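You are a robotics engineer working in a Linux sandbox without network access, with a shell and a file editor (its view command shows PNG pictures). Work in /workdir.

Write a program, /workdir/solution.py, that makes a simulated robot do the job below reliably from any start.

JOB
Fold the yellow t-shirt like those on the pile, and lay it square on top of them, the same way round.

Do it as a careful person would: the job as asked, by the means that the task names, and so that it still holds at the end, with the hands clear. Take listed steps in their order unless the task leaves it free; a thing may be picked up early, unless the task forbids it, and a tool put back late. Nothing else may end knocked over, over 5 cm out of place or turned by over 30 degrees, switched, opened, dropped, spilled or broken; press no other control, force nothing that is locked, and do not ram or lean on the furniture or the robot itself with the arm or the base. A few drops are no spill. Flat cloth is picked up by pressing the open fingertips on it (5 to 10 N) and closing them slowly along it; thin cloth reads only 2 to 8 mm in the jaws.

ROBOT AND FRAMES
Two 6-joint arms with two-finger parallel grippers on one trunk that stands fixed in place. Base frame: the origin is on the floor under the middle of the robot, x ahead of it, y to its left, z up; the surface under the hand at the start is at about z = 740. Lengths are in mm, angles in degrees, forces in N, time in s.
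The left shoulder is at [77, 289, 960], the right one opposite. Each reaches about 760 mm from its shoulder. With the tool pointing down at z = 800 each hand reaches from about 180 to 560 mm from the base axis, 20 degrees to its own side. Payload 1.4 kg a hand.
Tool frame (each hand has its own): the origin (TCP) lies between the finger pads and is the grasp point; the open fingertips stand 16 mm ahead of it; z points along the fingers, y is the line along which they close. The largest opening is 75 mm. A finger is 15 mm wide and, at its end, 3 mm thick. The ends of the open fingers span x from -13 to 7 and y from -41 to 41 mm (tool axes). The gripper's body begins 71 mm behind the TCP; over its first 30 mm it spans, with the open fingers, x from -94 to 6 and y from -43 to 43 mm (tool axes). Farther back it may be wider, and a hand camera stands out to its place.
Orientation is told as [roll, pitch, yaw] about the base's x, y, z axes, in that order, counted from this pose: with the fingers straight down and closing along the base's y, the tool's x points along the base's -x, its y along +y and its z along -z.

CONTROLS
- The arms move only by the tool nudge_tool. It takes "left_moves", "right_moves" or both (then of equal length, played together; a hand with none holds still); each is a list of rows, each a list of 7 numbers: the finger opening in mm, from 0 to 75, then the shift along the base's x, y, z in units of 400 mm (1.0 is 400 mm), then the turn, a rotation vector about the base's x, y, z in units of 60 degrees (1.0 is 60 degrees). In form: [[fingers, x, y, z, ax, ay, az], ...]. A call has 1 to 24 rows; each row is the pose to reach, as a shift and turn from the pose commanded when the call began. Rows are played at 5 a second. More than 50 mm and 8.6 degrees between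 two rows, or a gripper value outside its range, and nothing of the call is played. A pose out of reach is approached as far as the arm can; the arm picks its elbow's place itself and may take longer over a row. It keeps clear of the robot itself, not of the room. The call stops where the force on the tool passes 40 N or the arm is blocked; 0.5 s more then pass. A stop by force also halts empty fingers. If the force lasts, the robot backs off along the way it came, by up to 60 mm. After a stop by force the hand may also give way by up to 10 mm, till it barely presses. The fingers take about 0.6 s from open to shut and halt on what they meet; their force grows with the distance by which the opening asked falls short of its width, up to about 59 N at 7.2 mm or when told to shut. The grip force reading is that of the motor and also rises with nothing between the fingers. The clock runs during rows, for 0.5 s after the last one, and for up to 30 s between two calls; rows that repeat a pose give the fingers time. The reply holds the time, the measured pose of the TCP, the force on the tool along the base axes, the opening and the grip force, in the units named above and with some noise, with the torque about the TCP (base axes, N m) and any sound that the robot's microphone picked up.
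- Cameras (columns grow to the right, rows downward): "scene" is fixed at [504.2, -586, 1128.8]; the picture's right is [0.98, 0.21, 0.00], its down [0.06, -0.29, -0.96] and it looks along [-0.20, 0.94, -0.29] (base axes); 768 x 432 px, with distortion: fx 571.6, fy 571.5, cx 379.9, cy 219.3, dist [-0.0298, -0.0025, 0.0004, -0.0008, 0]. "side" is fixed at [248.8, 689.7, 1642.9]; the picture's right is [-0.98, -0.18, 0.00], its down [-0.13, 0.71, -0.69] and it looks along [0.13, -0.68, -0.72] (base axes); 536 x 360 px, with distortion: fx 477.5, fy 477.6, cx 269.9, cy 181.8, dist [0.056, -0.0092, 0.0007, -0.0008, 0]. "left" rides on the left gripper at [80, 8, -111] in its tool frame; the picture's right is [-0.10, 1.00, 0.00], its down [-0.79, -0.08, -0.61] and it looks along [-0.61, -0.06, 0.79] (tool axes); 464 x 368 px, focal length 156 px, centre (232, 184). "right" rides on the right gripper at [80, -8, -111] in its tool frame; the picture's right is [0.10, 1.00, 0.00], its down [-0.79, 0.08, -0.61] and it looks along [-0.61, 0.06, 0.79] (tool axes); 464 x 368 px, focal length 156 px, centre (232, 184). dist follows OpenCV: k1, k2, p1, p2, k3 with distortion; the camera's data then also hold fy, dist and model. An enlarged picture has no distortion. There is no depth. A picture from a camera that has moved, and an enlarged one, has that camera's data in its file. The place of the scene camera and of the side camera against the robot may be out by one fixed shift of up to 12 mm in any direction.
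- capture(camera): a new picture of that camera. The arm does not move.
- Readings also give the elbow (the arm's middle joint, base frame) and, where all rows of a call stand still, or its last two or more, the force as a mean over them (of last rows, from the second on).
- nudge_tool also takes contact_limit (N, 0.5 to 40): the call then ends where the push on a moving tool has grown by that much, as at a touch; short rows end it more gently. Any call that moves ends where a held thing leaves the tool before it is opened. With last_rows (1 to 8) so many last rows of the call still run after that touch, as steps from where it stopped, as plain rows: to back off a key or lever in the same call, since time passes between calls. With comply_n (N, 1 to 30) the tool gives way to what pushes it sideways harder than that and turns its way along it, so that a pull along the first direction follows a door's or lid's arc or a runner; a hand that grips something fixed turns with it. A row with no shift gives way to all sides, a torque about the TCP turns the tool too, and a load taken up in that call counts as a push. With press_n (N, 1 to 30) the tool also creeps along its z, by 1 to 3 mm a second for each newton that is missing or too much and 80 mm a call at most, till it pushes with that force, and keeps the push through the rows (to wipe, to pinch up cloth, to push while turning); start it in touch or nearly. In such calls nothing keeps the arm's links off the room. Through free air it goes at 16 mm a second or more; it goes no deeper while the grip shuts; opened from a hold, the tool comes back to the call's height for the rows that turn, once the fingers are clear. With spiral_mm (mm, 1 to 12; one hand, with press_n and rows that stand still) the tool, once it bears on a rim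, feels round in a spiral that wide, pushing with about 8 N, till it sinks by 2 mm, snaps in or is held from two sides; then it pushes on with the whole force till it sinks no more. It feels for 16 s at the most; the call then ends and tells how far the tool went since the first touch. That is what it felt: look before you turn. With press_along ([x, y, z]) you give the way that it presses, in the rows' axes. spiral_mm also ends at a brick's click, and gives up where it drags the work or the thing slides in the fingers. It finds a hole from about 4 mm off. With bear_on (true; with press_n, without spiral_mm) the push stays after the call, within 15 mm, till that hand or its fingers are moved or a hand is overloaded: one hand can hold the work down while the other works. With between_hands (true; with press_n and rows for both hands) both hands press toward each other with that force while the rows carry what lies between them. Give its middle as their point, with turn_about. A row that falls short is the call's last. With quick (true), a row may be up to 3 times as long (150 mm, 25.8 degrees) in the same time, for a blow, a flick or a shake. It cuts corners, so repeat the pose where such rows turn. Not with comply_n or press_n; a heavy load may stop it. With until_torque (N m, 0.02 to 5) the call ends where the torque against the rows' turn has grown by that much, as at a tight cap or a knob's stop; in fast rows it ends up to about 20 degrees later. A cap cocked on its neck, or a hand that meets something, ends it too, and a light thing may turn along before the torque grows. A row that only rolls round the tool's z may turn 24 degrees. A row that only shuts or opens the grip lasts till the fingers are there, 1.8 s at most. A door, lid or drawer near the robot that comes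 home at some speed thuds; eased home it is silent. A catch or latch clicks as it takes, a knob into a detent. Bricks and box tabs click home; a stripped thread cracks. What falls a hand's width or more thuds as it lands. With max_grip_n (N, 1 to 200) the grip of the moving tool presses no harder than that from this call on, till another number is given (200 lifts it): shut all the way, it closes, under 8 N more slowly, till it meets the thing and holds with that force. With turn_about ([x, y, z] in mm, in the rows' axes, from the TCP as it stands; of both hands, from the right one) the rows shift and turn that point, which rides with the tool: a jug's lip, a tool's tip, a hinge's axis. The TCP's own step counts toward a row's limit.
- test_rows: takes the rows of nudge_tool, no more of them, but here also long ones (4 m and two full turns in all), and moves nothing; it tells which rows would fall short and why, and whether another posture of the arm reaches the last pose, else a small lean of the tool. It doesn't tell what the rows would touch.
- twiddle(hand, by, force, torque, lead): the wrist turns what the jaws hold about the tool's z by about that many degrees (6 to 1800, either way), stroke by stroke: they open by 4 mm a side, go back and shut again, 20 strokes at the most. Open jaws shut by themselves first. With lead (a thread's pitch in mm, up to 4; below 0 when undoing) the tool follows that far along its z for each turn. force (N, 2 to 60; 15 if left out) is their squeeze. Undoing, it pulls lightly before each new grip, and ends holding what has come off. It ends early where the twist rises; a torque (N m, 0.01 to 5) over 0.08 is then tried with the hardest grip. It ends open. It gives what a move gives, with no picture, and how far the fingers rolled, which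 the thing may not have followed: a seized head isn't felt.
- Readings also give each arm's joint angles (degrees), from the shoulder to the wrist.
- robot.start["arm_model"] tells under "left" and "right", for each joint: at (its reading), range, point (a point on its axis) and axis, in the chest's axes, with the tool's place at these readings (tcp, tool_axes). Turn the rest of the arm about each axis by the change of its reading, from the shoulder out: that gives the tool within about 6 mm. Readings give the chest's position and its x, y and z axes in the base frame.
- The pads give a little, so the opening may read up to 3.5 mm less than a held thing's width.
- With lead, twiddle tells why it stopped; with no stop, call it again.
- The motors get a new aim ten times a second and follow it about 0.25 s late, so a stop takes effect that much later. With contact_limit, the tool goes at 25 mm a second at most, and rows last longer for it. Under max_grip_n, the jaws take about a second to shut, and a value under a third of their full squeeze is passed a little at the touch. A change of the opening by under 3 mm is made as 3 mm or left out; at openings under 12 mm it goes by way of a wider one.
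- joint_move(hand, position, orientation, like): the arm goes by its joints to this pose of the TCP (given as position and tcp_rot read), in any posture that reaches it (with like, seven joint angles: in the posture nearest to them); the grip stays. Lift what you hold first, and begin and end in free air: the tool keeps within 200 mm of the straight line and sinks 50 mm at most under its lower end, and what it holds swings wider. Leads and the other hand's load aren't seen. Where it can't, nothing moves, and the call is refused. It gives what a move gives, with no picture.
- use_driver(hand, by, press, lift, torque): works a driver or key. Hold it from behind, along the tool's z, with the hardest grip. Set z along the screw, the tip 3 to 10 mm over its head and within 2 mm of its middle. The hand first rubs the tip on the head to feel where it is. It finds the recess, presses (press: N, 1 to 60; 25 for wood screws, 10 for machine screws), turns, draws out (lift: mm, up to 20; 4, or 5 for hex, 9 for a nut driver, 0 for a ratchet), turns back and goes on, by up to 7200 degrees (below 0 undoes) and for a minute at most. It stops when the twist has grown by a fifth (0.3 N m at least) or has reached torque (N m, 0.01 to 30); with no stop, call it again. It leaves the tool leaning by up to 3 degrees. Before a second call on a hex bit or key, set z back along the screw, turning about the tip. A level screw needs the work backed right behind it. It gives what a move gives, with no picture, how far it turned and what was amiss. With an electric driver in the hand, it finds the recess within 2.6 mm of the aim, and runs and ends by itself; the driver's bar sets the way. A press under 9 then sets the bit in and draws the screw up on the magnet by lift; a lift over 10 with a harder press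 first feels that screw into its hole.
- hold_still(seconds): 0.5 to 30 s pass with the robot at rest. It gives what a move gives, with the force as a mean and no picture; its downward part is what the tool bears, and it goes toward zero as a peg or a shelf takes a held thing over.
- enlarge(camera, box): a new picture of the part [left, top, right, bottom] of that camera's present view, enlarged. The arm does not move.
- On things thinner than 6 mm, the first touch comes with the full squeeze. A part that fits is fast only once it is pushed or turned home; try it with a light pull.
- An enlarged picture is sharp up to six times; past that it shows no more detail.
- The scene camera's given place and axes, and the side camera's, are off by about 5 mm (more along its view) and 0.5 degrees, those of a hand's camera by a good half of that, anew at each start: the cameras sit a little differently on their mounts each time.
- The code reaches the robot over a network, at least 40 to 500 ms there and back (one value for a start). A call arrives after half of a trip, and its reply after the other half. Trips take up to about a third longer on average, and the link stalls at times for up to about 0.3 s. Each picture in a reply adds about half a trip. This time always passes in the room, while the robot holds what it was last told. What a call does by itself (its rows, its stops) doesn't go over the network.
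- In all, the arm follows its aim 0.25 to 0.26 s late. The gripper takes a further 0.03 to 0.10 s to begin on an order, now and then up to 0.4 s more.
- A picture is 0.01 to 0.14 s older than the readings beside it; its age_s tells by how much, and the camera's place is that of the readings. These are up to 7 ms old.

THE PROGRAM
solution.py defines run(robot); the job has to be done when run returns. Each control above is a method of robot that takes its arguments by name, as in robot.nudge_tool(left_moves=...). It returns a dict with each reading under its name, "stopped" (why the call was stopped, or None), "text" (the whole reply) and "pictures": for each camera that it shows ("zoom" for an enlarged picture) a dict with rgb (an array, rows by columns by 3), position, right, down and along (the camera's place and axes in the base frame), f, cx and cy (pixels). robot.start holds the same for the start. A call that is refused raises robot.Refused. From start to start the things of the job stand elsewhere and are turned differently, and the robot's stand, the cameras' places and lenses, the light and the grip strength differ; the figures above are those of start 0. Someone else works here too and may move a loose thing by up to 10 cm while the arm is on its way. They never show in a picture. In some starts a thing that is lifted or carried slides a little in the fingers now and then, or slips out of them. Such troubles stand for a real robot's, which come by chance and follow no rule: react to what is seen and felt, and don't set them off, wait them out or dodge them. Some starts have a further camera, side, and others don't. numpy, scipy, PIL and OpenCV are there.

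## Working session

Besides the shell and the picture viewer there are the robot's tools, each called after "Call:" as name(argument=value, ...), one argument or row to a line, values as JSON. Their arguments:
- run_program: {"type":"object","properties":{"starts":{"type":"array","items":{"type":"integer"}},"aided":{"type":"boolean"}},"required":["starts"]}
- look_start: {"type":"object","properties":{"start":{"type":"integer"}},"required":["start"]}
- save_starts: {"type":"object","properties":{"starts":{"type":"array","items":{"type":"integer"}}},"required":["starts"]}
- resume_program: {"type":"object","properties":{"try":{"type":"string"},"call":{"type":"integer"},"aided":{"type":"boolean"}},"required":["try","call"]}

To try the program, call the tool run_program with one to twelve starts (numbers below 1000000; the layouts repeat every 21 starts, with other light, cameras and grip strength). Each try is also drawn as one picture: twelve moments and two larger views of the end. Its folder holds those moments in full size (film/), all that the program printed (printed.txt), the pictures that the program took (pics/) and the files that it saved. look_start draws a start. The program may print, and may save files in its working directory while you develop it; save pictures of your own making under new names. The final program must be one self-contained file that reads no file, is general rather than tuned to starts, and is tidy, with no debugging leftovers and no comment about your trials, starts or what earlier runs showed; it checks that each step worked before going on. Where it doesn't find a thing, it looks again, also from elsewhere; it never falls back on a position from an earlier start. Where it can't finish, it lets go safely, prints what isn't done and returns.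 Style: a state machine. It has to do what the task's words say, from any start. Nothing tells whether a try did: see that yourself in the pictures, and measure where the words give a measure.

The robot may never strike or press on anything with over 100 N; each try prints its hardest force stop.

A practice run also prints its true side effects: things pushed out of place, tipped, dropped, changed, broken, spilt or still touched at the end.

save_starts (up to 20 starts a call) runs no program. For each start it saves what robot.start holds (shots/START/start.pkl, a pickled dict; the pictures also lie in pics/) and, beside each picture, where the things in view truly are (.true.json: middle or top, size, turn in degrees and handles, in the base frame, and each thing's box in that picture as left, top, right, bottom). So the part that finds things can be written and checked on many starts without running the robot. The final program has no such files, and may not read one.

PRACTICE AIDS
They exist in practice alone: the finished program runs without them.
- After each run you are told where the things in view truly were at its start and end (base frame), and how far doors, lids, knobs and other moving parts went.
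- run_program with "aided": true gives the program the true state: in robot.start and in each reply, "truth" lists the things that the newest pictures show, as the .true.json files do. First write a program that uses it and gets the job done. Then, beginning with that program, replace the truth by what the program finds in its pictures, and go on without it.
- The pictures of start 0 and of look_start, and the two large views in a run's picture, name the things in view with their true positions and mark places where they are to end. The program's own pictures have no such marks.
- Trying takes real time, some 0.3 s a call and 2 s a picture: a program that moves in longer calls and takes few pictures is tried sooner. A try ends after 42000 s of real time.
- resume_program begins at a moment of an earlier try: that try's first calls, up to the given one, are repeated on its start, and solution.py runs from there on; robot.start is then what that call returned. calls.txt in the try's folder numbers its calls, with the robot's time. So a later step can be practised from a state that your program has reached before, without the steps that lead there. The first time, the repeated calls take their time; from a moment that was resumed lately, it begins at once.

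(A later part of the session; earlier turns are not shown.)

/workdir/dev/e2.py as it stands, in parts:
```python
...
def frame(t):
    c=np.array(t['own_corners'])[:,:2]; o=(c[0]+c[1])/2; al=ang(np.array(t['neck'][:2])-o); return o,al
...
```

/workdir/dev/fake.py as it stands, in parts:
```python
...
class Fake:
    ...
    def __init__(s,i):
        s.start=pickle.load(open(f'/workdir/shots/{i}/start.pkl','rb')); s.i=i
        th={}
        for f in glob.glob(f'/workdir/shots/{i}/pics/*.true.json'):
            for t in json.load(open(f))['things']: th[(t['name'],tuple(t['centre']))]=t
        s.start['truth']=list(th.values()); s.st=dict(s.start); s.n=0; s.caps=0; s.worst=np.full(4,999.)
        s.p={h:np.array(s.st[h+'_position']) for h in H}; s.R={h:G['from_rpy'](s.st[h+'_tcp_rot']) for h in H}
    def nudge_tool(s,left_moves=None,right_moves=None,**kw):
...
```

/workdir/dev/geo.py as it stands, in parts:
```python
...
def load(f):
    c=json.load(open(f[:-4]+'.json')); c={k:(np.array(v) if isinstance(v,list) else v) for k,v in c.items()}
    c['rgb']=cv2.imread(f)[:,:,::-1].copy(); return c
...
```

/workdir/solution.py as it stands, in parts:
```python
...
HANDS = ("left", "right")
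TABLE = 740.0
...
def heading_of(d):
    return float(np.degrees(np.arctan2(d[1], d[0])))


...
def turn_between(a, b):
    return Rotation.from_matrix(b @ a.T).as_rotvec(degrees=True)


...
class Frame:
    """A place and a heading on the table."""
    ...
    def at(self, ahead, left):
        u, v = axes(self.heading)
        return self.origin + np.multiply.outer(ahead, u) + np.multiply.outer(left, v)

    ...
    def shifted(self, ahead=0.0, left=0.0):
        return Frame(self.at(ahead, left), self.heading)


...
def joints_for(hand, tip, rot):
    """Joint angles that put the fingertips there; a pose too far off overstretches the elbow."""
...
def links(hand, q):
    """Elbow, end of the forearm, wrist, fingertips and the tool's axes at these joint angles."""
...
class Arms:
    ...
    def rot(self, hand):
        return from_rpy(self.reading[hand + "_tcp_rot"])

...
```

View /workdir/dev/t.png

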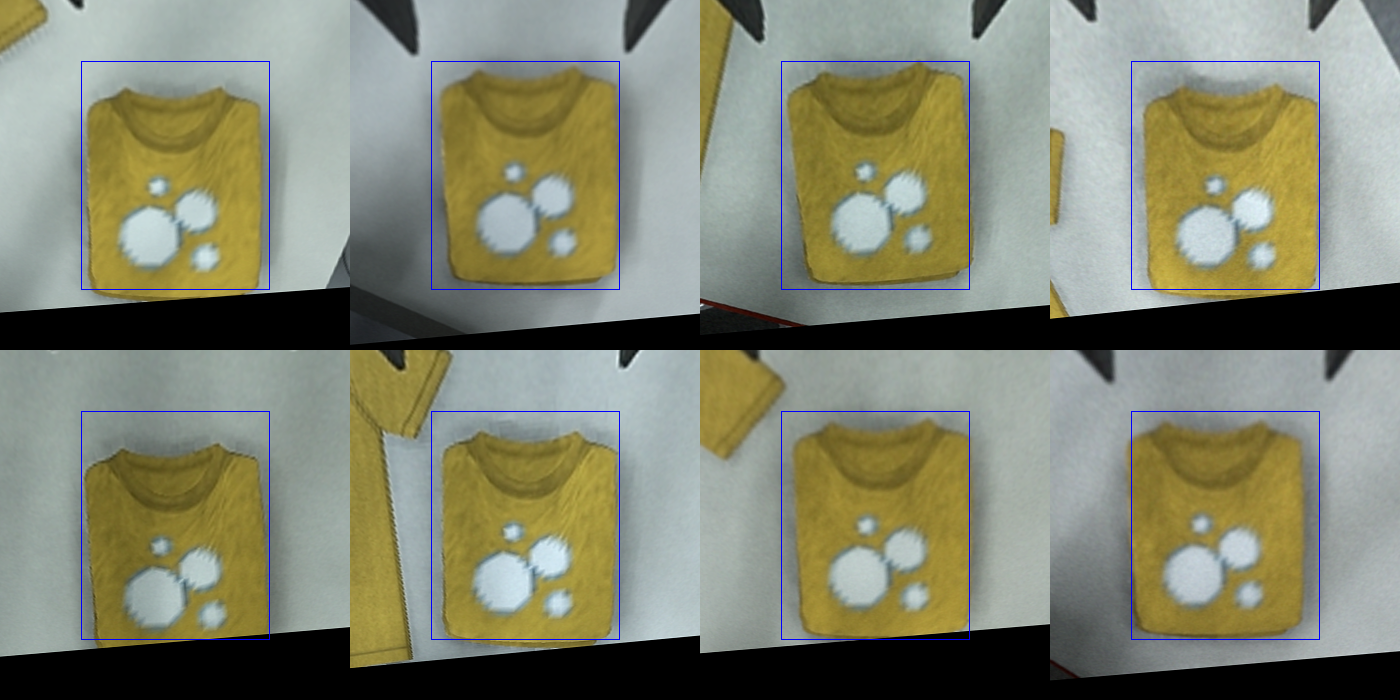

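```bash
cd /workdir; python3 - <<'E'
import json
for s in (0,5):
    for t in json.load(open(f'shots/{s}/pics/000_right.true.json'))['things']:
        print(t)
print(open('runs/011_start0/pics/002_left.json').read())
E
cat > dev/see.py <<'E'


# ------------------------------------------------------------------ vision

@dataclass(frozen=True)
class Camera:
    position: np.ndarray
    axes: np.ndarray
    focal: float
    centre: np.ndarray

    def corrected(self, turn, shift):
        """The camera turned by a rotation vector (degrees) and shifted."""
        return replace(self, position=self.position + shift,
                       axes=Rotation.from_rotvec(turn, degrees=True).as_matrix() @ self.axes)

    def rays(self, pixels):
        return np.column_stack([(pixels - self.centre) / self.focal, np.ones(len(pixels))]) @ self.axes.T

    def ground(self, pixels, height):
        rays = self.rays(pixels)
        return self.position[:2] + rays[:, :2] * ((TABLE + height - self.position[2]) / np.minimum(rays[:, 2:], -0.05))

    def pixels(self, xy, height):
        local = (np.concatenate([xy, np.full(xy.shape[:-1] + (1,), TABLE + height)], -1) - self.position) @ self.axes
        return self.centre + self.focal * local[..., :2] / np.maximum(local[..., 2:], 1e-3)


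class View:
    """A hand camera's picture, sorted into yellow cloth, the robot's dark parts and the rest."""

    def __init__(self, picture):
        self.camera = Camera(np.array(picture["position"], float),
                             np.column_stack([picture["right"], picture["down"], picture["along"]]),
                             picture["f"], np.array([picture["cx"], picture["cy"]]) - 0.5)
        rgb = cv2.GaussianBlur(np.asarray(picture["rgb"], np.float32), (0, 0), 0.7)
        red, green, blue = np.moveaxis(rgb, -1, 0)
        tint = np.minimum(red, green * 1.2) - blue
        core = (tint > 0.42 * rgb.max(-1) + 6) & (green > 0.62 * red)
        core = ndimage.binary_opening(core, iterations=1)
        near = ndimage.binary_dilation(core, iterations=3)
        level = ndimage.maximum_filter(tint * core, 7)
        self.tint = np.where(near, tint / np.maximum(level, 1), 0)
        self.yellow = core | (self.tint > 0.5)
        bright = np.median(rgb.max(-1)[core]) if core.any() else 120.0
        self.dark = ndimage.binary_dilation((rgb.max(-1) < 0.45 * bright) & ~self.yellow, iterations=2)

    def border(self):
        """Pixels, to a fraction, where the cloth ends on something that is not the robot."""
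        points = []
        for axis in (0, 1):
            a, b = (np.take(self.tint, np.arange(k, self.tint.shape[axis] - 1 + k), axis) for k in (0, 1))
            rows, cols = np.nonzero(np.diff(self.yellow, axis=axis) & ((a > 0.5) != (b > 0.5)))
            part = (0.5 - a[rows, cols]) / (b - a)[rows, cols]
            found = np.column_stack([cols + part * axis, rows + part * (1 - axis)])
            points.append(found[~self.dark[rows, cols] & ~self.dark[rows + 1 - axis, cols + axis]])
        return np.vstack(points)


class Pattern:
    """A flat shape's outline and printed dots, as a signed distance in its own frame."""

    def __init__(self, half_outline, dots, height):
        self.outline = np.vstack([half_outline, np.array(half_outline)[::-1] * [1, -1]]).astype(float)
        self.dots, self.height = np.array(dots, float), height

    def to_outline(self, points):
        a, b = self.outline, np.roll(self.outline, -1, 0)
        keep = np.any(a != b, axis=1)
        a, d = a[keep], (b - a)[keep]
        rel = points[:, None] - a
        t = np.clip((rel * d).sum(-1) / (d * d).sum(-1), 0, 1)
        distance = np.linalg.norm(rel - t[..., None] * d, axis=-1).min(1)
        crosses = (rel[..., 1] > 0) != (rel[..., 1] > d[:, 1])
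        inside = (crosses & ((rel[..., 0] * d[:, 1] - rel[..., 1] * d[:, 0]) * d[:, 1] < 0)).sum(1) % 2
        return np.where(inside, -distance, distance)

    def distance(self, points):
        to_dots = (np.linalg.norm(points[:, None] - self.dots[:, :2], axis=-1) - self.dots[:, 2]).min(1)
        return np.maximum(self.to_outline(points), -to_dots)


DOTS = np.array([[278, 24, 31], [304, -23, 21], [256, -32, 13], [330, 16, 9]], float)
FLAT = Pattern([[0, 166], [259, 166], [245, 203], [334, 259], [404, 143], [436, 66], [446, 54], [433, 25], [431, 0]], DOTS, 3.0)
E
cat > dev/cal.py <<'E'
import sys,glob,json,re,os,pickle
exec(open('/workdir/dev/core.py').read()); exec(open('/workdir/dev/see.py').read())
np.set_printoptions(precision=1,suppress=True,linewidth=190)
def pic(f):
    c=json.load(open(f[:-4]+'.json')); c['rgb']=cv2.imread(f)[:,:,::-1].copy(); return c
def things(s):
    th={}
    for f in glob.glob(f'/workdir/shots/{s}/pics/*.true.json'):
        for t in json.load(open(f))['things']: th[(t['name'],tuple(t['centre']))]=t
    return list(th.values())
def flat_truth(s):
    t=[t for t in things(s) if t['name']=='yellow t-shirt'][0]; c=np.array(t['own_corners'])[:,:2]; o=(c[0]+c[1])/2
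    return Frame(o,heading_of(np.array(t['neck'][:2])-o+(c[2]+c[3])/2-o))
def pile_truth(s):
    p=max([t for t in things(s) if t['name'].startswith('folded')],key=lambda t:t['centre'][2]); return Frame(np.array(p['centre'][:2]),(p['yaw']+180)%180-90)
CAM={'left':(np.array([80,8,-111.]),np.array([[-.1,1,0],[-.79,-.08,-.61],[-.61,-.06,.79]]).T),'right':(np.array([80,-8,-111.]),np.array([[.1,1,0],[-.79,.08,-.61],[-.61,.06,.79]]).T)}
def tool_of(cam,h):
    U,_,Vt=np.linalg.svd(cam.axes@CAM[h][1].T); R=U@Vt; return cam.position+R@([0,0,16]-CAM[h][0]),R
def solve(v,F,pat=FLAT):
    px=v.border(); x=np.zeros(6)
    for sc in (30,10,4,2):
        c=v.camera.corrected(x[:3],x[3:]); g=c.ground(px,pat.height); d=pat.distance(F.local(g)); k=np.abs(d)<sc*2.5; p=px[k]
        w=150/np.linalg.norm(np.c_[g[k],np.full(k.sum(),TABLE)]-c.position,axis=1)
        f=lambda x:np.r_[w*pat.distance(F.local(v.camera.corrected(x[:3],x[3:]).ground(p,pat.height))),x[:3]/10,x[3:]/30*(sc/2)]
        r=least_squares(f,x,loss='soft_l1',f_scale=sc/3,x_scale=[1,1,1,5,5,5],diff_step=None); x=r.x
    return x,np.sqrt(np.mean(r.fun[:-6]**2)),len(p),p
if __name__=='__main__':
    out=[]
    for s in (0,1,2,3,4,5):
        F=flat_truth(s)
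        for h in HANDS:
            for f in sorted(glob.glob(f'runs/007_start{s}/pics/*_{h}.png'))+glob.glob(f'runs/011_start{s}/pics/00[23]_{h}.png'):
                v=View(pic(f))
                try: x,e,n,_=solve(v,F)
                except Exception as ex: print(ex); continue
                tip,R=tool_of(v.camera,h); tip2,R2=tool_of(v.camera.corrected(x[:3],x[3:]),h); q=joints_for(h,tip,R); dq=joints_for(h,tip2,R2)-q
                print(s,h[0],f[-14:-10],n,'%.2f'%e,'q',q.round(),'rot(tool)',R.T@x[:3],'tip',tip2-tip,'dq',dq)
E
python3 dev/cal.py | head -60
```

```text
{'name': 'yellow t-shirt', 'centre': [469.0, 71.0, 742.0], 'corners': [[247.0, -107.0, 742.0], [597.0, -175.0, 743.0], [571.0, 329.0, 743.0], [229.0, 225.0, 742.0]], 'top_z': 748.0, 'own_corners': [[229.0, 225.0, 742.0], [247.0, -107.0, 742.0], [597.0, -175.0, 743.0], [571.0, 329.0, 743.0]], 'lies_open': 1.0, 'neck': [672.0, 82.0, 742.0], 'box': [188, 69, 401, 232]}
{'name': 'folded yellow t-shirt', 'centre': [460.0, -406.0, 771.0], 'size': [189.0, 229.0, 21.0], 'yaw': -65.0, 'tilt': 0, 'foot_top_z': [761.0, 782.0], 'box': [0, 109, 134, 211]}
{'name': 'folded yellow t-shirt', 'centre': [457.0, -405.0, 750.0], 'size': [189.0, 229.0, 21.0], 'yaw': -67.0, 'tilt': 0, 'foot_top_z': [738.0, 762.0], 'box': [0, 103, 137, 189]}
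{'name': 'yellow t-shirt', 'centre': [492.0, 46.0, 742.0], 'corners': [[581.0, -216.0, 743.0], [631.0, 286.0, 743.0], [278.0, 235.0, 742.0], [245.0, -96.0, 742.0]], 'top_z': 750.0, 'own_corners': [[278.0, 235.0, 742.0], [245.0, -96.0, 742.0], [581.0, -216.0, 743.0], [631.0, 286.0, 743.0]], 'lies_open': 1.0, 'neck': [694.0, 26.0, 742.0], 'box': [189, 86, 417, 247]}
{'name': 'folded yellow t-shirt', 'centre': [551.0, -382.0, 771.0], 'size': [189.0, 229.0, 21.0], 'yaw': -108.0, 'tilt': 0, 'foot_top_z': [761.0, 782.0], 'box': [82, 154, 164, 225]}
{'name': 'folded yellow t-shirt', 'centre': [550.0, -377.0, 750.0], 'size': [189.0, 229.0, 21.0], 'yaw': -110.0, 'tilt': 0, 'foot_top_z': [738.0, 762.0], 'box': [96, 149, 171, 192]}
{"position": [271.4, 169.5, 1134.7], "right": [0.0901, 0.9959, 0.008], "down": [0.6088, -0.0614, 0.7909], "along": [0.7882, -0.0664, -0.6118], "f": 155.8, "cx": 232.0, "cy": 184.0, "age_s": 0.095}
0 l s/00 765 0.45 q [-32.  16.  83.  80.  -1.  31.] rot(tool) [ 1.2  0.4 -3.7] tip [0.8 0.1 1.7] dq [ 1.1 -0.5  0.4 -0.1 -1.3  2.5]
0 l s/01 608 0.45 q [  6.  43.  50.  67.  -0. -63.] rot(tool) [ 0.6 -2.9 -4.8] tip [ -8.   -2.  -11.6] dq [ 1.2 -3.6  8.4 -5.6 -3.2  3.7]
0 l s/02 754 0.40 q [ 18.  -5. 111.  65.  -5. -29.] rot(tool) [ 1.8 -0.8 -3.6] tip [ 4.6 -0.5  0.3] dq [ 1.5  1.4 -1.3  0.2 -2.2  2.1]
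0 l s/04 669 0.56 q [-5. 36. 59. 55. -1. 20.] rot(tool) [ 1.3 -3.7 -3.6] tip [-19.6  -4.   -3.3] dq [ -0.5 -10.   17.8 -11.8   0.4   4.1]
0 l s/05 901 0.73 q [  4.  32.  80.  53.  -9. -30.] rot(tool) [ 2.  -0.8 -4.1] tip [ 1.9 -0.2 -3.9] dq [ 1.2  1.3 -1.1  0.3 -2.4  2.8]
0 l s/07 682 0.45 q [-6. 52. 52. 59. 10. 65.] rot(tool) [ 6.1  0.8 -3.7] tip [-14.9   9.5  -3.5] dq [  2.3 -11.2  22.4 -16.6  -4.1   0.7]
0 l s/00 836 0.61 q [-23.  15.  71.  80.   5.  23.] rot(tool) [ 1.5  0.6 -3.8] tip [-2.7 -0.9  1.7] dq [ 1.  -0.8  0.7 -0.  -1.9  2.8]
0 r /000 758 0.53 q [ 35.  22.  85.  73.  -0. -34.] rot(tool) [-3.3  0.6 -0.1] tip [-4.5  2.3  1.1] dq [-0.8 -1.9  2.6 -2.   3.1  0.9]
0 r /015 412 0.26 q [ 11.  26.  89.  58. -14. -64.] rot(tool) [-5.   3.9  0.6] tip [-5.1 -4.4 -8.8] dq [-3.3 -3.4  7.3 -7.1  6.3  3.2]
0 r /029 651 0.33 q [ 27.  -1. 107.  61.   2.   5.] rot(tool) [-3.  -2.7 -0.1] tip [-5.1 -0.3 -3.7] dq [-1.7 -3.3  4.2 -3.2  3.7  1.6]
0 r /043 825 0.57 q [15. 16. 88. 62. -1. -1.] rot(tool) [-3.3 -1.5  0.1] tip [-1.4 -1.9 -3.1] dq [-1.9 -1.9  3.3 -2.8  3.8  1.8]
0 r /057 131 0.15 q [-20.  33.  63.  78.   4. -43.] rot(tool) [-1.8  1.   0.3] tip [ 5.1  8.7 -3.4] dq [ 0.5 -0.4  1.7 -2.   1.9 -0.8]
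0 r /071 527 0.32 q [  5.   0. 108.  63.   5.  34.] rot(tool) [-1.3 -4.  -0. ] tip [-3.3 -2.1 -5.2] dq [-2.6 -3.1  4.3 -3.4  3.8  2.3]
0 r /003 814 0.63 q [ 34.  24.  60.  83.  -6. -33.] rot(tool) [-3.1  0.3 -0.1] tip [-10.9   3.5   2.8] dq [ 0.1 -3.6  4.7 -2.6  2.7  0.1]
1 l s/00 768 0.35 q [-46.  19.  88.  72.  -1.  45.] rot(tool) [-2.3 -0.5  3.3] tip [ 4.2  8.8 -4.6] dq [ 0.1  0.9 -0.3  0.6  2.1 -3.5]
1 l s/01 813 0.88 q [-7. 32. 86. 64.  1. 61.] rot(tool) [-1.7 -0.5  3.4] tip [-3.7  3.6 -5.6] dq [-0.3  1.1 -0.4  0.6  1.2 -3.1]
1 l s/02 484 0.60 q [-8. 47. 49. 70. 10. 37.] rot(tool) [-2.  -5.2  2.6] tip [-22.1  -8.2  -1.7] dq [ -3.6  -9.7  17.5 -10.    5.7   0.3]
1 l s/04 450 0.51 q [-11.  20.  64.  78.  15.  46.] rot(tool) [-1.3 -3.4  2.7] tip [-22.5  -4.7 -10.9] dq [-3.5 -7.  12.3 -5.7  4.4  0.3]
1 l s/05 827 0.66 q [-11.  34.  60.  72.  -1. -23.] rot(tool) [0.1 1.3 2.5] tip [ -5.7   2.7 -12.2] dq [-0.2 -0.9  4.2 -2.1  0.5 -2.3]
1 l s/07 284 0.89 q [  6.  54.  50.  71.  -4. -63.] rot(tool) [-4.   4.6 -0.5] tip [-26.5 -18.8  11.7] dq [ -4.3 -10.2  16.5  -7.5   6.4   4.8]
1 l s/00 824 0.62 q [-23.  16.  72.  80.   5.  23.] rot(tool) [-1.9  0.9  3.5] tip [-3.1  3.  -2.2] dq [-0.9  0.9 -0.7  1.4  1.6 -2.5]
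1 r /000 750 0.47 q [ 13.  10.  84.  86.  -0. -12.] rot(tool) [-1.1 -0.7 -4.1] tip [-0.1  0.3  0. ] dq [ 0.1 -0.8  0.8 -0.9  0.9  4. ]
1 r /015 442 0.36 q [-17.  15.  89.  52.   0.   1.] rot(tool) [-1.9 -1.3 -3.6] tip [-7.3  0.7 -7. ] dq [-0.8 -2.7  5.3 -3.7  2.3  4.3]
1 r /029 441 0.69 q [ -3.  -2. 131.  41.  -4. -27.] rot(tool) [-3.7 -2.1 -3.3] tip [ -3.4   3.3 -16.5] dq [-0.6 -1.9  6.3 -7.8  2.6  4. ]
1 r /043 471 0.31 q [-8. 32. 74. 76. -4. 56.] rot(tool) [-0.1 -2.2 -3.9] tip [-8.9  0.7 -8.8] dq [-0.7 -3.8  7.4 -4.6  1.9  4.7]
1 r /057 861 0.76 q [ -3.  13.  83.  75.   5. -30.] rot(tool) [-2.1 -2.4 -4.2] tip [-11.1   2.6  -6.9] dq [ 0.4 -5.5  8.2 -5.9  0.6  3.5]
1 r /071 1127 0.85 q [  6.  25.  78.  73.   1. -61.] rot(tool) [-2.5 -0.7 -4.3] tip [-7.1  0.2 -2.9] dq [ 0.1 -3.7  5.9 -4.8  0.6  4.2]
1 r /003 790 0.72 q [ 34.  24.  60.  82.  -7. -34.] rot(tool) [-0.5 -0.9 -4.1] tip [-6.8  4.9  3.1] dq [ 1.6 -1.3  1.2 -0.8 -0.5  2.7]
2 l s/00 785 0.49 q [-20.  19.  89.  72.   0.  20.] rot(tool) [-0.5 -0.3  1. ] tip [ 0.6 -1.6  3.6] dq [-0.6  0.1 -1.   0.8  0.5 -0.4]
2 l s/01 657 0.49 q [ 16.  -7. 121.  47.  -1.  -4.] rot(tool) [ 0.4 -1.8  0.7] tip [-1.3  0.1 -6.1] dq [ 0.4 -1.7  3.2 -3.2 -0.7 -1. ]
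2 l s/02 936 0.50 q [-11.   6. 100.  77.  -3.  65.] rot(tool) [ 0.4 -0.8  1. ] tip [-1.3  0.3  2.6] dq [-0.4 -0.8  0.1  0.   0.5 -0.6]
2 l s/04 650 0.65 q [ 11.  48.  54.  75.   3. -12.] rot(tool) [ 0.4 -1.6  0.5] tip [-6.7 -2.5 -6.4] dq [ 0.1 -4.2  8.7 -5.9 -0.8 -0.7]
2 l s/05 1054 0.73 q [ 0. 17. 90. 72. -8. 68.] rot(tool) [1.8 0.2 1.4] tip [-4.2  7.7 -5.7] dq [ 1.7 -2.1  4.1 -3.4 -0.9 -2.8]
2 l s/07 813 0.63 q [ -7.  31.  45.  72.   4. -25.] rot(tool) [-0.1 -0.4  0.7] tip [-5.4  2.9  1.1] dq [ 0.3 -2.7  4.1 -1.9 -0.3 -1. ]
2 l s/00 835 0.54 q [-23.  15.  71.  81.   5.  23.] rot(tool) [-0.2 -0.2  1.1] tip [-1.  -1.3  3.6] dq [-0.5  0.2 -1.1  0.9  0.4 -0.6]
2 r /000 685 0.32 q [ 31.  15.  90.  75.   1. -30.] rot(tool) [0.7 0.3 1. ] tip [-2.6 -7.7 -6.2] dq [-0.7 -0.8  2.5 -1.1 -0.5 -0.3]
2 r /015 947 0.87 q [14. 52. 50. 69. -0.  6.] rot(tool) [-0.7  2.4  0.9] tip [-1.5 -1.2 -9.5] dq [-0.4  3.5 -4.2  3.2  0.6 -0.5]
2 r /029 824 0.74 q [  9.  28.  78.  70.  -3. -25.] rot(tool) [ 1.6 -0.6  1.3] tip [-9.8  4.5 -2.7] dq [ 1.5 -2.   3.5 -1.2 -1.8 -2.9]
2 r /043 779 0.62 q [ 6. 41. 53. 76.  2. 18.] rot(tool) [-1.4  1.7  0.8] tip [ -0.7   0.4 -10.8] dq [-0.4  2.4 -1.6  1.2  0.9 -0.4]
2 r /057 698 0.77 q [ 17.  34.  65.  76.  -8. -78.] rot(tool) [ 0.1 -1.6  0.7] tip [-9.9 -3.2 -7.8] dq [ 0.7 -3.3  6.8 -3.6 -1.6 -1.3]
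2 r /071 328 0.27 q [-14.  23.  68.  78.  -3. -24.] rot(tool) [-0.2 -0.6  2. ] tip [-13.9  12.4 -11.5] dq [ 1.2 -5.5 10.2 -5.2 -0.3 -3.1]
2 r /003 847 0.47 q [ 34.  24.  60.  83.  -7. -34.] rot(tool) [0.9 0.9 0.9] tip [-0.7 -9.9 -5.3] dq [-1.2 -0.7  2.2 -0.3  0.   0.1]
3 l s/00 746 0.40 q [-20.  19.  89.  72.   1.  20.] rot(tool) [-0.8 -2.   4.1] tip [ 4.2  0.3 -5.8] dq [-0.9 -0.4  1.6 -2.8  1.4 -3.2]
3 l s/01 847 0.43 q [ 11.  29.  54.  78.  -3. -29.] rot(tool) [-1.3 -0.2  3.9] tip [ 3.  -1.9 -6.6] dq [-1.2 -1.6  4.4 -3.6  1.4 -2.7]
3 l s/02 408 0.43 q [ -3.   0.  93.  78.  10. -51.] rot(tool) [-2.7  0.2  3.6] tip [-1.4 -3.2 -2.8] dq [-2.2 -2.7  4.  -2.9  2.2 -1.7]
3 l s/04 822 0.37 q [-1. 30. 76. 74. -0. -7.] rot(tool) [-1.3 -1.2  4.3] tip [ 3.1 -2.3 -7.5] dq [-1.3 -0.8  2.7 -3.3  1.1 -3. ]
3 l s/05 988 0.65 q [-8. 34. 60. 71. -8. 45.] rot(tool) [-0.5 -2.3  4.2] tip [-0.2  0.3 -5. ] dq [-1.1 -1.5  3.1 -3.   2.2 -3.1]
3 l s/06 559 0.45 q [-16. -13. 121.  59.  -8. -30.] rot(tool) [-1.7 -0.1  4.4] tip [ 3.9 -3.7 -2.1] dq [-2.4 -0.4  0.9 -1.8  2.  -1.9]
3 l s/00 947 0.46 q [-23.  15.  71.  80.   5.  23.] rot(tool) [-0.8 -1.5  4. ] tip [ 6.9 -1.7 -2. ] dq [-1.   0.6 -0.2 -1.4  1.5 -3.1]
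3 r /000 463 0.31 q [ 43.  13.  90.  77.   1. -42.] rot(tool) [0.  1.7 4.6] tip [ -1.  -13.2  -3.3] dq [-2.7 -1.3  2.7 -0.   1.2 -1.8]
3 r /014 756 0.49 q [ 21.  -7. 111.  72. -10. -58.] rot(tool) [0.6 1.5 4.7] tip [ -1.   -6.2 -10.1] dq [-2.5 -0.1  2.4 -1.4  1.2 -2.4]
3 r /028 724 0.51 q [ 10.  13. 110.  59.   2. -61.] rot(tool) [0.1 1.9 4.9] tip [-1.1 -6.2 -7.8] dq [-2.3  0.5  1.7 -1.1  1.5 -2.6]
3 r /042 493 0.32 q [-21.   9.  97.  61.  15.  47.] rot(tool) [-3.1  0.5  5.5] tip [-0.4  2.3 -4.7] dq [-1.1  3.1 -2.6  2.5  2.  -3.7]
3 r /056 640 0.56 q [-16.  16.  81.  77.   1. -10.] rot(tool) [-1.7  1.2  5.5] tip [ -5.7   9.  -10.1] dq [-0.5 -1.4  4.3 -2.1  1.9 -5. ]
3 r /070 205 0.18 q [ 14.  13. 102.  67.  -1.  54.] rot(tool) [-3.2 -0.2  4. ] tip [ 0.9 -5.  -3.1] dq [-2.3  2.9 -2.8  2.3  1.9 -1.7]
3 r /003 819 0.48 q [ 34.  23.  61.  81.  -7. -33.] rot(tool) [0.2 2.6 4.6] tip [-0.4 -5.8 -0.1] dq [-1.8  1.3 -1.9  2.7  1.7 -3.1]
4 l s/00 545 0.37 q [-26.   8.  87.  85.  -1.  26.] rot(tool) [-2.6  2.2  0.8] tip [-3.2 11.5  4.6] dq [ 0.7  1.5 -2.3  3.9  1.5 -1.5]
4 l s/01 634 0.31 q [  3.  34.  56.  68.   7. -68.] rot(tool) [3.4 0.2 0.5] tip [ -6.3   6.3 -14.1] dq [ 1.3  1.5 -0.3  1.9 -1.6 -1.4]
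4 l s/02 931 0.54 q [  2.  32.  69.  67.   5. -27.] rot(tool) [1.8 3.5 0.8] tip [-2.6  6.4 -6.4] dq [ 0.8  4.1 -5.   4.9 -0.1 -1.3]
4 l s/04 375 0.38 q [11. 51. 47. 58.  6. 22.] rot(tool) [ 0.5  2.  -0.1] tip [-11.3  -2.7 -25.2] dq [ 0.4 -1.9  8.8 -5.2 -1.3 -0.1]Exception ignored on flushing sys.stdout:
BrokenPipeError: [Errno 32] Broken pipe
```

```bash
cd /workdir; cat > dev/cal2.py <<'E'
exec(open('/workdir/dev/cal.py').read().split("if __name__")[0])
pts=[]
for s in (0,1,2,3,4,5,7,9,11,15,16,20):
    F=flat_truth(s)
    for h in HANDS:
        for f in glob.glob(f'runs/011_start{s}/pics/00[023]_{h}.png'):
            v=View(pic(f)); x,e,n,_=solve(v,F); g=F.local(v.camera.corrected(x[:3],x[3:]).ground(v.border(),3)); pts.append(g)
P=np.vstack(pts); np.save('/tmp/pts.npy',P)
k=2.4; o=np.zeros((int(490*k),int(580*k),3),np.float32)
ij=np.round(np.c_[(470-P[:,0])*k,(290-P[:,1])*k]).astype(int); ok=(ij>=0).all(1)&(ij<o.shape[:2]).all(1); np.add.at(o,(ij[ok,0],ij[ok,1]),70)
o=np.clip(o,0,255).astype(np.uint8); cv2.polylines(o,[np.round(np.c_[(290-FLAT.outline[:,1])*k,(470-FLAT.outline[:,0])*k]).astype(np.int32)],True,(0,0,255),1)
for a,b,r in DOTS: cv2.circle(o,(int((290-b)*k),int((470-a)*k)),int(r*k),(0,0,255),1)
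cv2.imwrite('dev/t.png',o[:int(300*k)])
E
python3 dev/cal2.py
```

```text
(no output)
```

View /workdir/dev/t.png

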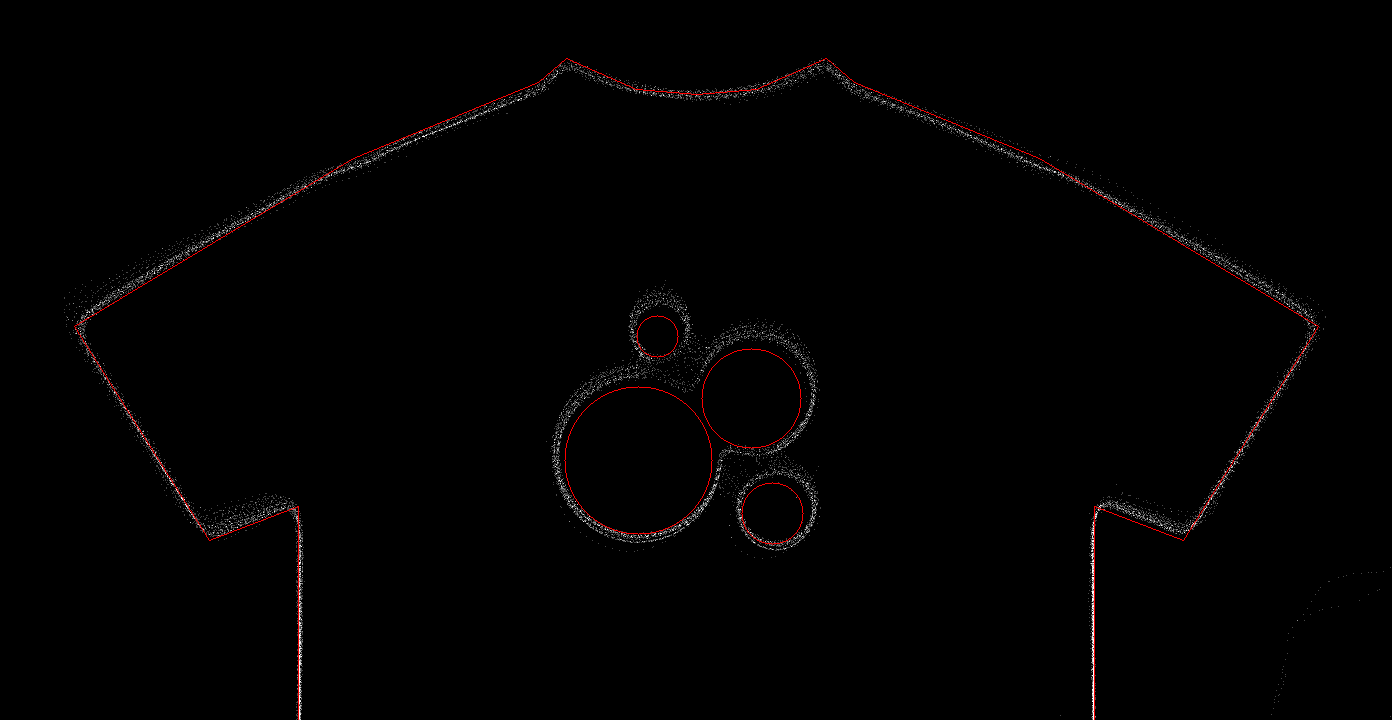

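```bash
cd /workdir; python3 - <<'E'
s=open('dev/see.py').read()
s=s.replace("""        level = ndimage.maximum_filter(tint * core, 7)
        self.tint = np.where(near, tint / np.maximum(level, 1), 0)
        self.yellow = core | (self.tint > 0.5)
""","""        high, low = ndimage.maximum_filter(tint * core, 7), np.minimum(ndimage.minimum_filter(tint, 7), 0)
        self.tint = np.where(near, (tint - low) / np.maximum(high - low, 1), 0)
        self.yellow = core | (self.tint > 0.5)
""")
open('dev/see.py','w').write(s)
s=open('dev/cal.py').read()
a=s.index("def solve"); b=s.index("if __name__")
s=s[:a]+'''def scale(c,F,pat,p):
    d=lambda q:pat.distance(F.local(c.ground(q,pat.height)))
    return 1/np.maximum(np.hypot(d(p+[.2,0])-d(p-[.2,0]),d(p+[0,.2])-d(p-[0,.2]))/.4,.5)
def solve(v,F,pat=None,x=None):
    pat=pat or FLAT; px=v.border(); steps=(30,10,4,2) if x is None else (2,); x=np.zeros(7) if x is None else x
    for sc in steps:
        c=v.camera.corrected(x[:3],x[3:6]); d=pat.distance(F.local(c.ground(px,pat.height))); k=np.abs(d)<sc*2.5+4; p=px[k]; w=scale(c,F,pat,p)
        f=lambda x:np.r_[w*pat.distance(F.local(v.camera.corrected(x[:3],x[3:6]).ground(p,pat.height)))-x[6],x[:3]/10,x[3:6]/30*(sc/2),x[6]*sc]
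        r=least_squares(f,x,loss='soft_l1',f_scale=sc/5,x_scale=[1,1,1,5,5,5,.3],jac=lambda x:np.array([(f(x+e)-f(x))/.02 for e in .02*np.eye(7)]).T,max_nfev=12); x=r.x
    J=r.jac[:-7]; solve.H=J.T@J; solve.w=w
    return x,np.sqrt(np.mean(np.minimum(r.fun[:-7]**2,1))),len(p),p
'''+s[b:]
open('dev/cal.py','w').write(s)
E
cat > dev/cal3.py <<'E'
exec(open('/workdir/dev/cal.py').read().split("if __name__")[0])
V=[]
for s in (0,1,2,3,4,5,7,9,11,15,16,20):
    for h in HANDS:
        for f in glob.glob(f'runs/011_start{s}/pics/00[23]_{h}.png')+sorted(glob.glob(f'runs/007_start{s}/pics/*_{h}.png'))[1:3]: V.append([View(pic(f)),flat_truth(s),None])
half=np.array([[0,166],[130,166],[259,166],[248,203],[334,259],[400,143],[433,66],[444,54],[433,25],[431,0]],float); dots=DOTS+[2,0,3]
for it in range(4):
    pat=Pattern(half,dots,3.); D=[]
    for v in V:
        v[2],e,n,p=solve(v[0],v[1],pat,v[2]); x=v[2]
        D.append((v[1].local(v[0].camera.corrected(x[:3],x[3:6]).ground(p,3))[::2],solve.w[::2],np.full(len(p),x[6])[::2],e))
    G,W,B=(np.concatenate([d[i] for d in D]) for i in range(3))
    def mk(z):
        h=z[:20].reshape(-1,2).copy(); h[-1,1]=0; h[0]=[0,166.3]; return h,z[20:].reshape(-1,3)
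    z0=np.r_[half.ravel(),dots.ravel()]
    r=least_squares(lambda z:np.r_[W*Pattern(*mk(z),3).distance(G)-B,.3*(z-z0)],z0,loss='soft_l1',f_scale=.4,diff_step=None,max_nfev=5); half,dots=mk(r.x)
    print(np.mean([d[3] for d in D]).round(2),'bias',B.mean().round(2),half.round(1).tolist(),dots.round(1).tolist(),flush=True)
E
time python3 dev/cal3.py
```

```text
0.38 bias 0.1 [[0.0, 166.3], [130.1, 165.8], [262.1, 165.5], [246.6, 203.1], [334.1, 258.8], [391.5, 163.5], [431.9, 66.0], [442.7, 55.0], [432.0, 29.0], [430.1, 0.0]] [[279.8, 24.4, 33.7], [305.8, -23.3, 24.1], [258.3, -32.6, 15.3], [332.1, 15.7, 11.8]]
0.28 bias 0.12 [[0.0, 166.3], [130.3, 165.7], [262.0, 165.4], [247.0, 203.5], [335.4, 259.5], [391.4, 164.1], [432.4, 64.5], [442.4, 55.7], [431.9, 31.0], [429.0, 0.0]] [[279.8, 24.3, 33.5], [305.7, -23.5, 23.9], [258.3, -32.8, 15.1], [331.9, 15.6, 11.8]]
0.25 bias 0.1 [[0.0, 166.3], [130.6, 165.7], [262.1, 165.3], [247.2, 203.7], [335.8, 259.8], [391.2, 165.2], [432.2, 64.5], [442.2, 55.6], [431.6, 31.2], [428.6, 0.0]] [[279.8, 24.3, 33.4], [305.7, -23.6, 23.8], [258.4, -32.8, 15.1], [331.6, 15.5, 11.8]]
0.24 bias 0.09 [[0.0, 166.3], [130.9, 165.6], [262.1, 165.3], [247.2, 203.7], [336.1, 259.9], [391.1, 165.7], [432.2, 64.6], [442.2, 55.6], [431.5, 31.3], [428.3, 0.0]] [[279.7, 24.2, 33.3], [305.7, -23.6, 23.7], [258.4, -32.8, 15.0], [331.6, 15.4, 11.7]]
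real	1m5.110s
user	1m5.394s
sys	0m2.528s
```

```bash
cd /workdir; python3 - <<'E'
s=open('dev/see.py').read()
a=s.index("DOTS = ")
s=s[:a]+'''DOTS = np.array([[279.7, 24.2, 33.3], [305.7, -23.6, 23.7], [258.4, -32.8, 15.0], [331.6, 15.4, 11.7]])
FLAT = Pattern([[0, 166.3], [262, 165.3], [247, 203.7], [336, 260], [391, 165.7], [432, 64.6], [442, 55.6],
                [431.5, 31], [428.3, 0]], DOTS, 3.0)
'''
open('dev/see.py','w').write(s)
E
cat > dev/cal4.py <<'E'
exec(open('/workdir/dev/cal.py').read().split("if __name__")[0])
D={}
for s in (0,1,2,3,4,5):
    F=flat_truth(s)
    for h in HANDS:
        for f in sorted(glob.glob(f'runs/007_start{s}/pics/*_{h}.png'))+glob.glob(f'runs/011_start{s}/pics/00[23]_{h}.png'):
            v=View(pic(f))
            try: x,e,n,_=solve(v,F)
            except Exception as ex: continue
            tip,R=tool_of(v.camera,h); D.setdefault((s,h),[]).append(dict(x=x,e=e,n=n,H=solve.H,q=joints_for(h,tip,R),cam=v.camera.position,R=R,tip=tip))
pickle.dump(D,open('/tmp/D.pkl','wb'))
E
cat > dev/cal5.py <<'E'
exec(open('/workdir/dev/cal.py').read().split("if __name__")[0])
D=pickle.load(open('/tmp/D.pkl','rb'))
def A_of(h,d):
    t0,R0=links(h,d['q'])[3:]; loc=R0.T@(d['cam']-t0); cols=[]
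    for e in .01*np.eye(6):
        t,R=links(h,d['q']+e)[3:]; cols.append(np.r_[turn_between(R0,R),t+R@loc-d['cam']]/.01)
    A=np.array(cols).T
    M=np.zeros((6,6)); M[:3,:3]=d['R']; M[3:,3:]=d['R']
    return np.c_[A,M]
for (s,h),L in D.items():
    L=[d for d in L if d['e']<.4 and d['n']>300]; rows=[];rhs=[]
    for d in L:
        H=d['H']/d['n']; H=H[:6,:6]-np.outer(H[:6,6],H[6,:6])/H[6,6]; w,U=np.linalg.eigh(H); d['S']=(U*np.sqrt(np.maximum(w,0))).T
        rows.append(d['S']@A_of(h,d)/.3); rhs.append(d['S']@d['x'][:6]/.3)
    th=np.linalg.lstsq(np.vstack(rows+[np.diag(1/np.array([2,2,2,3,3,3,.3,.3,.3,2,2,2]))]),np.r_[np.concatenate(rhs),np.zeros(12)],rcond=None)[0]
    print(s,h[0],'dq',th[:6],'mount',th[6:],'px before',np.array([np.linalg.norm(d['S']@d['x'][:6]) for d in L]),'after',np.array([np.linalg.norm(d['S']@(d['x'][:6]-A_of(h,d)@th)) for d in L]))
    if s<2:
        for d in L:
            t2,R2=tool_of(Camera(d['cam'],d['R']@CAM[h][1],1,0).corrected(d['x'][:3],d['x'][3:6]),h); print('     ',d['n'],'q',d['q'].round(),'rot',d['R'].T@d['x'][:3],'tip',t2-d['tip'],'model',d['R'].T@(A_of(h,d)@th)[:3],links(h,d['q']+th[:6])[3]-links(h,d['q'])[3])
E
python3 dev/cal4.py; python3 dev/cal5.py
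```

```text
0 l dq [ 0.7  1.  -0.6  0.3 -1.7  3. ] mount [ 0.1 -0.3 -0.1 -1.6  2.  -2.9] px before [3.  8.5 9.  6.8 7.  5.8 5.7] after [0.6 0.6 0.5 0.6 0.3 0.4 0.6]
      804 q [-32.  16.  83.  80.  -1.  31.] rot [ 1.4  0.9 -3.7] tip [2.9 0.9 1.5] model [ 1.1  1.2 -3.9] [ 0.9 -4.3 -1.8]
      636 q [  6.  43.  50.  67.  -0. -63.] rot [ 1.4 -2.5 -4.3] tip [ -2.6  -3.2 -13.9] model [ 1.3 -1.2 -3.8] [-1.5  0.1 -7.4]
      782 q [ 18.  -5. 111.  65.  -5. -29.] rot [ 1.8 -0.9 -3.7] tip [ 4.1 -0.5  0.1] model [ 1.7 -0.5 -3.9] [ 1.5 -3.8 -1.4]
      659 q [-5. 36. 59. 55. -1. 20.] rot [ 0.7  0.9 -4.1] tip [ 0.   0.4 -1.3] model [ 1.1  0.8 -3.8] [ 1.6 -0.9 -4.7]
      923 q [  4.  32.  80.  53.  -9. -30.] rot [ 2.1 -0.8 -4. ] tip [ 3.3 -0.2 -4.3] model [ 1.6 -0.5 -4. ] [-0.5 -1.7 -4.3]
      684 q [-6. 52. 52. 59. 10. 65.] rot [ 1.5  1.3 -3.3] tip [-4.   3.2  2. ] model [-0.1  1.4 -3.7] [ 1.8  0.5 -5.5]
      833 q [-23.  15.  71.  80.   5.  23.] rot [ 1.7  1.1 -3.8] tip [2.2 0.2 1.1] model [ 1.1  1.  -3.8] [ 1.5 -3.7 -3. ]
0 r dq [-1.3 -0.9  1.3 -1.9  3.6  1.5] mount [ 0.2  0.3  0.   1.3 -1.1  1.3] px before [6.  6.8 5.  6.2 4.9 7.7] after [0.5 0.5 0.5 0.3 0.5 0.7]
      784 q [ 35.  22.  85.  73.  -0. -34.] rot [-3.4  0.7 -0.1] tip [-3.7  2.4  0.1] model [-3.7  1.  -0.1] [0.8 3.8 0.8]
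      410 q [ 11.  26.  89.  58. -14. -64.] rot [-2.1  4.3 -0.2] tip [-0.8 -2.8  4.9] model [-2.4  2.9  0.2] [1.4 2.4 0.7]
      707 q [ 27.  -1. 107.  61.   2.   5.] rot [-3.  -1.9 -0.3] tip [-2.3  0.9 -0.8] model [-3.  -1.6 -0.2] [ 0.8  4.6 -0.9]
      892 q [15. 16. 88. 62. -1. -1.] rot [-3.3 -1.1 -0.1] tip [ 1.  -1.1 -2.4] model [-3.1 -1.2 -0.2] [2.3 2.5 0.2]
      558 q [  5.   0. 108.  63.   5.  34.] rot [-1.4 -3.4 -0.3] tip [ 0.1 -2.1 -2.8] model [-1.7 -2.9 -0.3] [ 2.8  4.5 -1.7]
      821 q [ 34.  24.  60.  83.  -6. -33.] rot [-3.4  0.9 -0.1] tip [-4.6  2.6  0.7] model [-3.3  1.  -0. ] [1.6 3.  1.4]
1 l dq [-0.7  2.9 -3.4  3.3  1.9 -2.4] mount [ 0.3 -0.2  0.  -1.2 -0.  -2.5] px before [ 5.9 11.9 11.9  9.2  8.5] after [1.6 0.6 0.5 0.6 0.7]
      847 q [-46.  19.  88.  72.  -1.  45.] rot [-2.5  0.1  3.4] tip [ 7.   7.5 -5.5] model [-3.1  0.4  3.1] [ 1.3  3.3 -2. ]
      830 q [-7. 32. 86. 64.  1. 61.] rot [-2.8  0.1  3.2] tip [ 0.7  3.7 -6.5] model [-3.1 -0.6  3.2] [-2.5  2.6 -4.7]
      449 q [-11.  20.  64.  78.  15.  46.] rot [-1.5  1.9  3.9] tip [  5.1  10.8 -11. ] model [-2.7  0.3  3.8] [-1.4  2.7 -4.4]
      899 q [-11.  34.  60.  72.  -1. -23.] rot [0.6 1.9 2.9] tip [ -0.7   0.7 -15.4] model [-0.2  3.   3.1] [-0.7  2.3 -5.9]
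      877 q [-23.  16.  72.  80.   5.  23.] rot [-1.5  1.5  3.6] tip [ 3.6  4.2 -6.9] model [-2.4  1.6  3.4] [ 0.3  3.5 -2.4]
1 r dq [ 0.3  0.5  0.1 -0.7  0.1  3.8] mount [-0.5 -0.2 -0.2  1.1  3.3 -3.4] px before [4.4 5.5 4.8 6.3 3.7 4.  2.8] after [0.4 0.5 0.6 0.6 0.2 0.2 0.2]
      807 q [ 13.  10.  84.  86.  -0. -12.] rot [-0.8 -0.5 -4.2] tip [ 1.6  3.1 -1.4] model [-0.5 -0.2 -4.3] [ 2.8 -0.5 -3.1]
      461 q [-17.  15.  89.  52.   0.   1.] rot [-1.2 -0.4 -3.8] tip [ 1.6  7.2 -9.6] model [-0.7 -0.2 -4.3] [ 2.6 -1.1 -3.2]
      599 q [ -3.  -2. 131.  41.  -4. -27.] rot [-1.1 -1.2 -4.1] tip [-1.   5.5 -2.4] model [-0.6 -0.2 -4.3] [ 0.3 -1.  -2.3]
      480 q [-8. 32. 74. 76. -4. 56.] rot [-0.3 -1.6 -4.3] tip [-4.5  2.2 -7.8] model [-0.4 -0.3 -4.3] [ 5.1  0.2 -4. ]
      904 q [ -3.  13.  83.  75.   5. -30.] rot [-0.8 -0.2 -4.3] tip [ 1.2  2.7 -0.5] model [-0.6 -0.2 -4.3] [ 1.5 -0.5 -3.6]
      1113 q [  6.  25.  78.  73.   1. -61.] rot [-0.5  0.1 -4.2] tip [ 2.9  3.3 -0.1] model [-0.6 -0.1 -4.3] [-0.3  0.9 -3.9]
      846 q [ 34.  24.  60.  82.  -7. -34.] rot [-0.6 -0.2 -4.2] tip [-0.8  5.4  0.9] model [-0.6 -0.2 -4.3] [ 1.5  1.1 -3.6]
2 l dq [ 0.1  0.4 -1.   0.8  0.2 -1. ] mount [ 0.2 -0.1  0.   0.  -0.8 -0.2] px before [0.9 0.9 1.  1.4 0.8 1.5 0.7] after [0.2 0.3 0.1 0.5 0.1 0.2 0.3]
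2 r dq [-0.3  1.1 -1.3  2.3 -0.4 -1.1] mount [-0.2 -0.2  0.  -0.7 -0.6 -0.9] px before [4.4 2.9 3.3 1.7 5.4 2.2 4.8] after [1.  0.7 0.6 0.7 0.5 1.6 1.2]
3 l dq [-0.8  1.  -0.5 -0.8  1.7 -3.4] mount [ 0.1 -0.4  0.2 -1.2 -2.9 -1.1] px before [3.3 7.9 2.7 5.5 5.3 3.4 4.9] after [0.2 0.3 0.5 0.5 0.5 0.5 0.6]
3 r dq [-1.4  0.6 -0.6  2.6  1.4 -4. ] mount [-0.1 -0.2  0.  -4.6  0.5  0.5] px before [7.5 6.7 8.9 8.3 7.8 4.3] after [1.  0.5 0.6 0.6 0.9 0.6]
4 l dq [-0.8  1.6 -1.5  3.4  1.6 -0.1] mount [-0.2 -0.1 -0.1 -2.7  1.2 -1.5] px before [ 6.8  7.5  9.2 13.1 10.9 10.3] after [0.7 0.8 0.9 1.2 1.  0.7]
4 r dq [ 0.5  0.   1.9 -2.3 -1.2 -0.9] mount [-0.3 -0.3  0.1  0.4 -2.1 -2.5] px before [3.4 3.8 5.4 1.4 3.3 4.1] after [0.7 0.5 0.5 0.6 0.4 0.8]
5 l dq [-0.7  1.  -0.7 -0.7  0.8  1.1] mount [ 0.4 -0.4 -0.2  2.4  3.3 -4. ] px before [3.6 2.2 2.4 1.2 2.2 2.4 2.4] after [0.8 0.5 0.6 0.6 0.9 0.7 0.7]
5 r dq [ -8.5  37.6 -28.7  -6.3  -3.6  18.7] mount [-17.9   0.1   3.6 117.  -86.2  92.6] px before [ 10.2  98.6  21.1 146.6  14.5] after [12.9 11.7 19.9 30.4 23.2]
```

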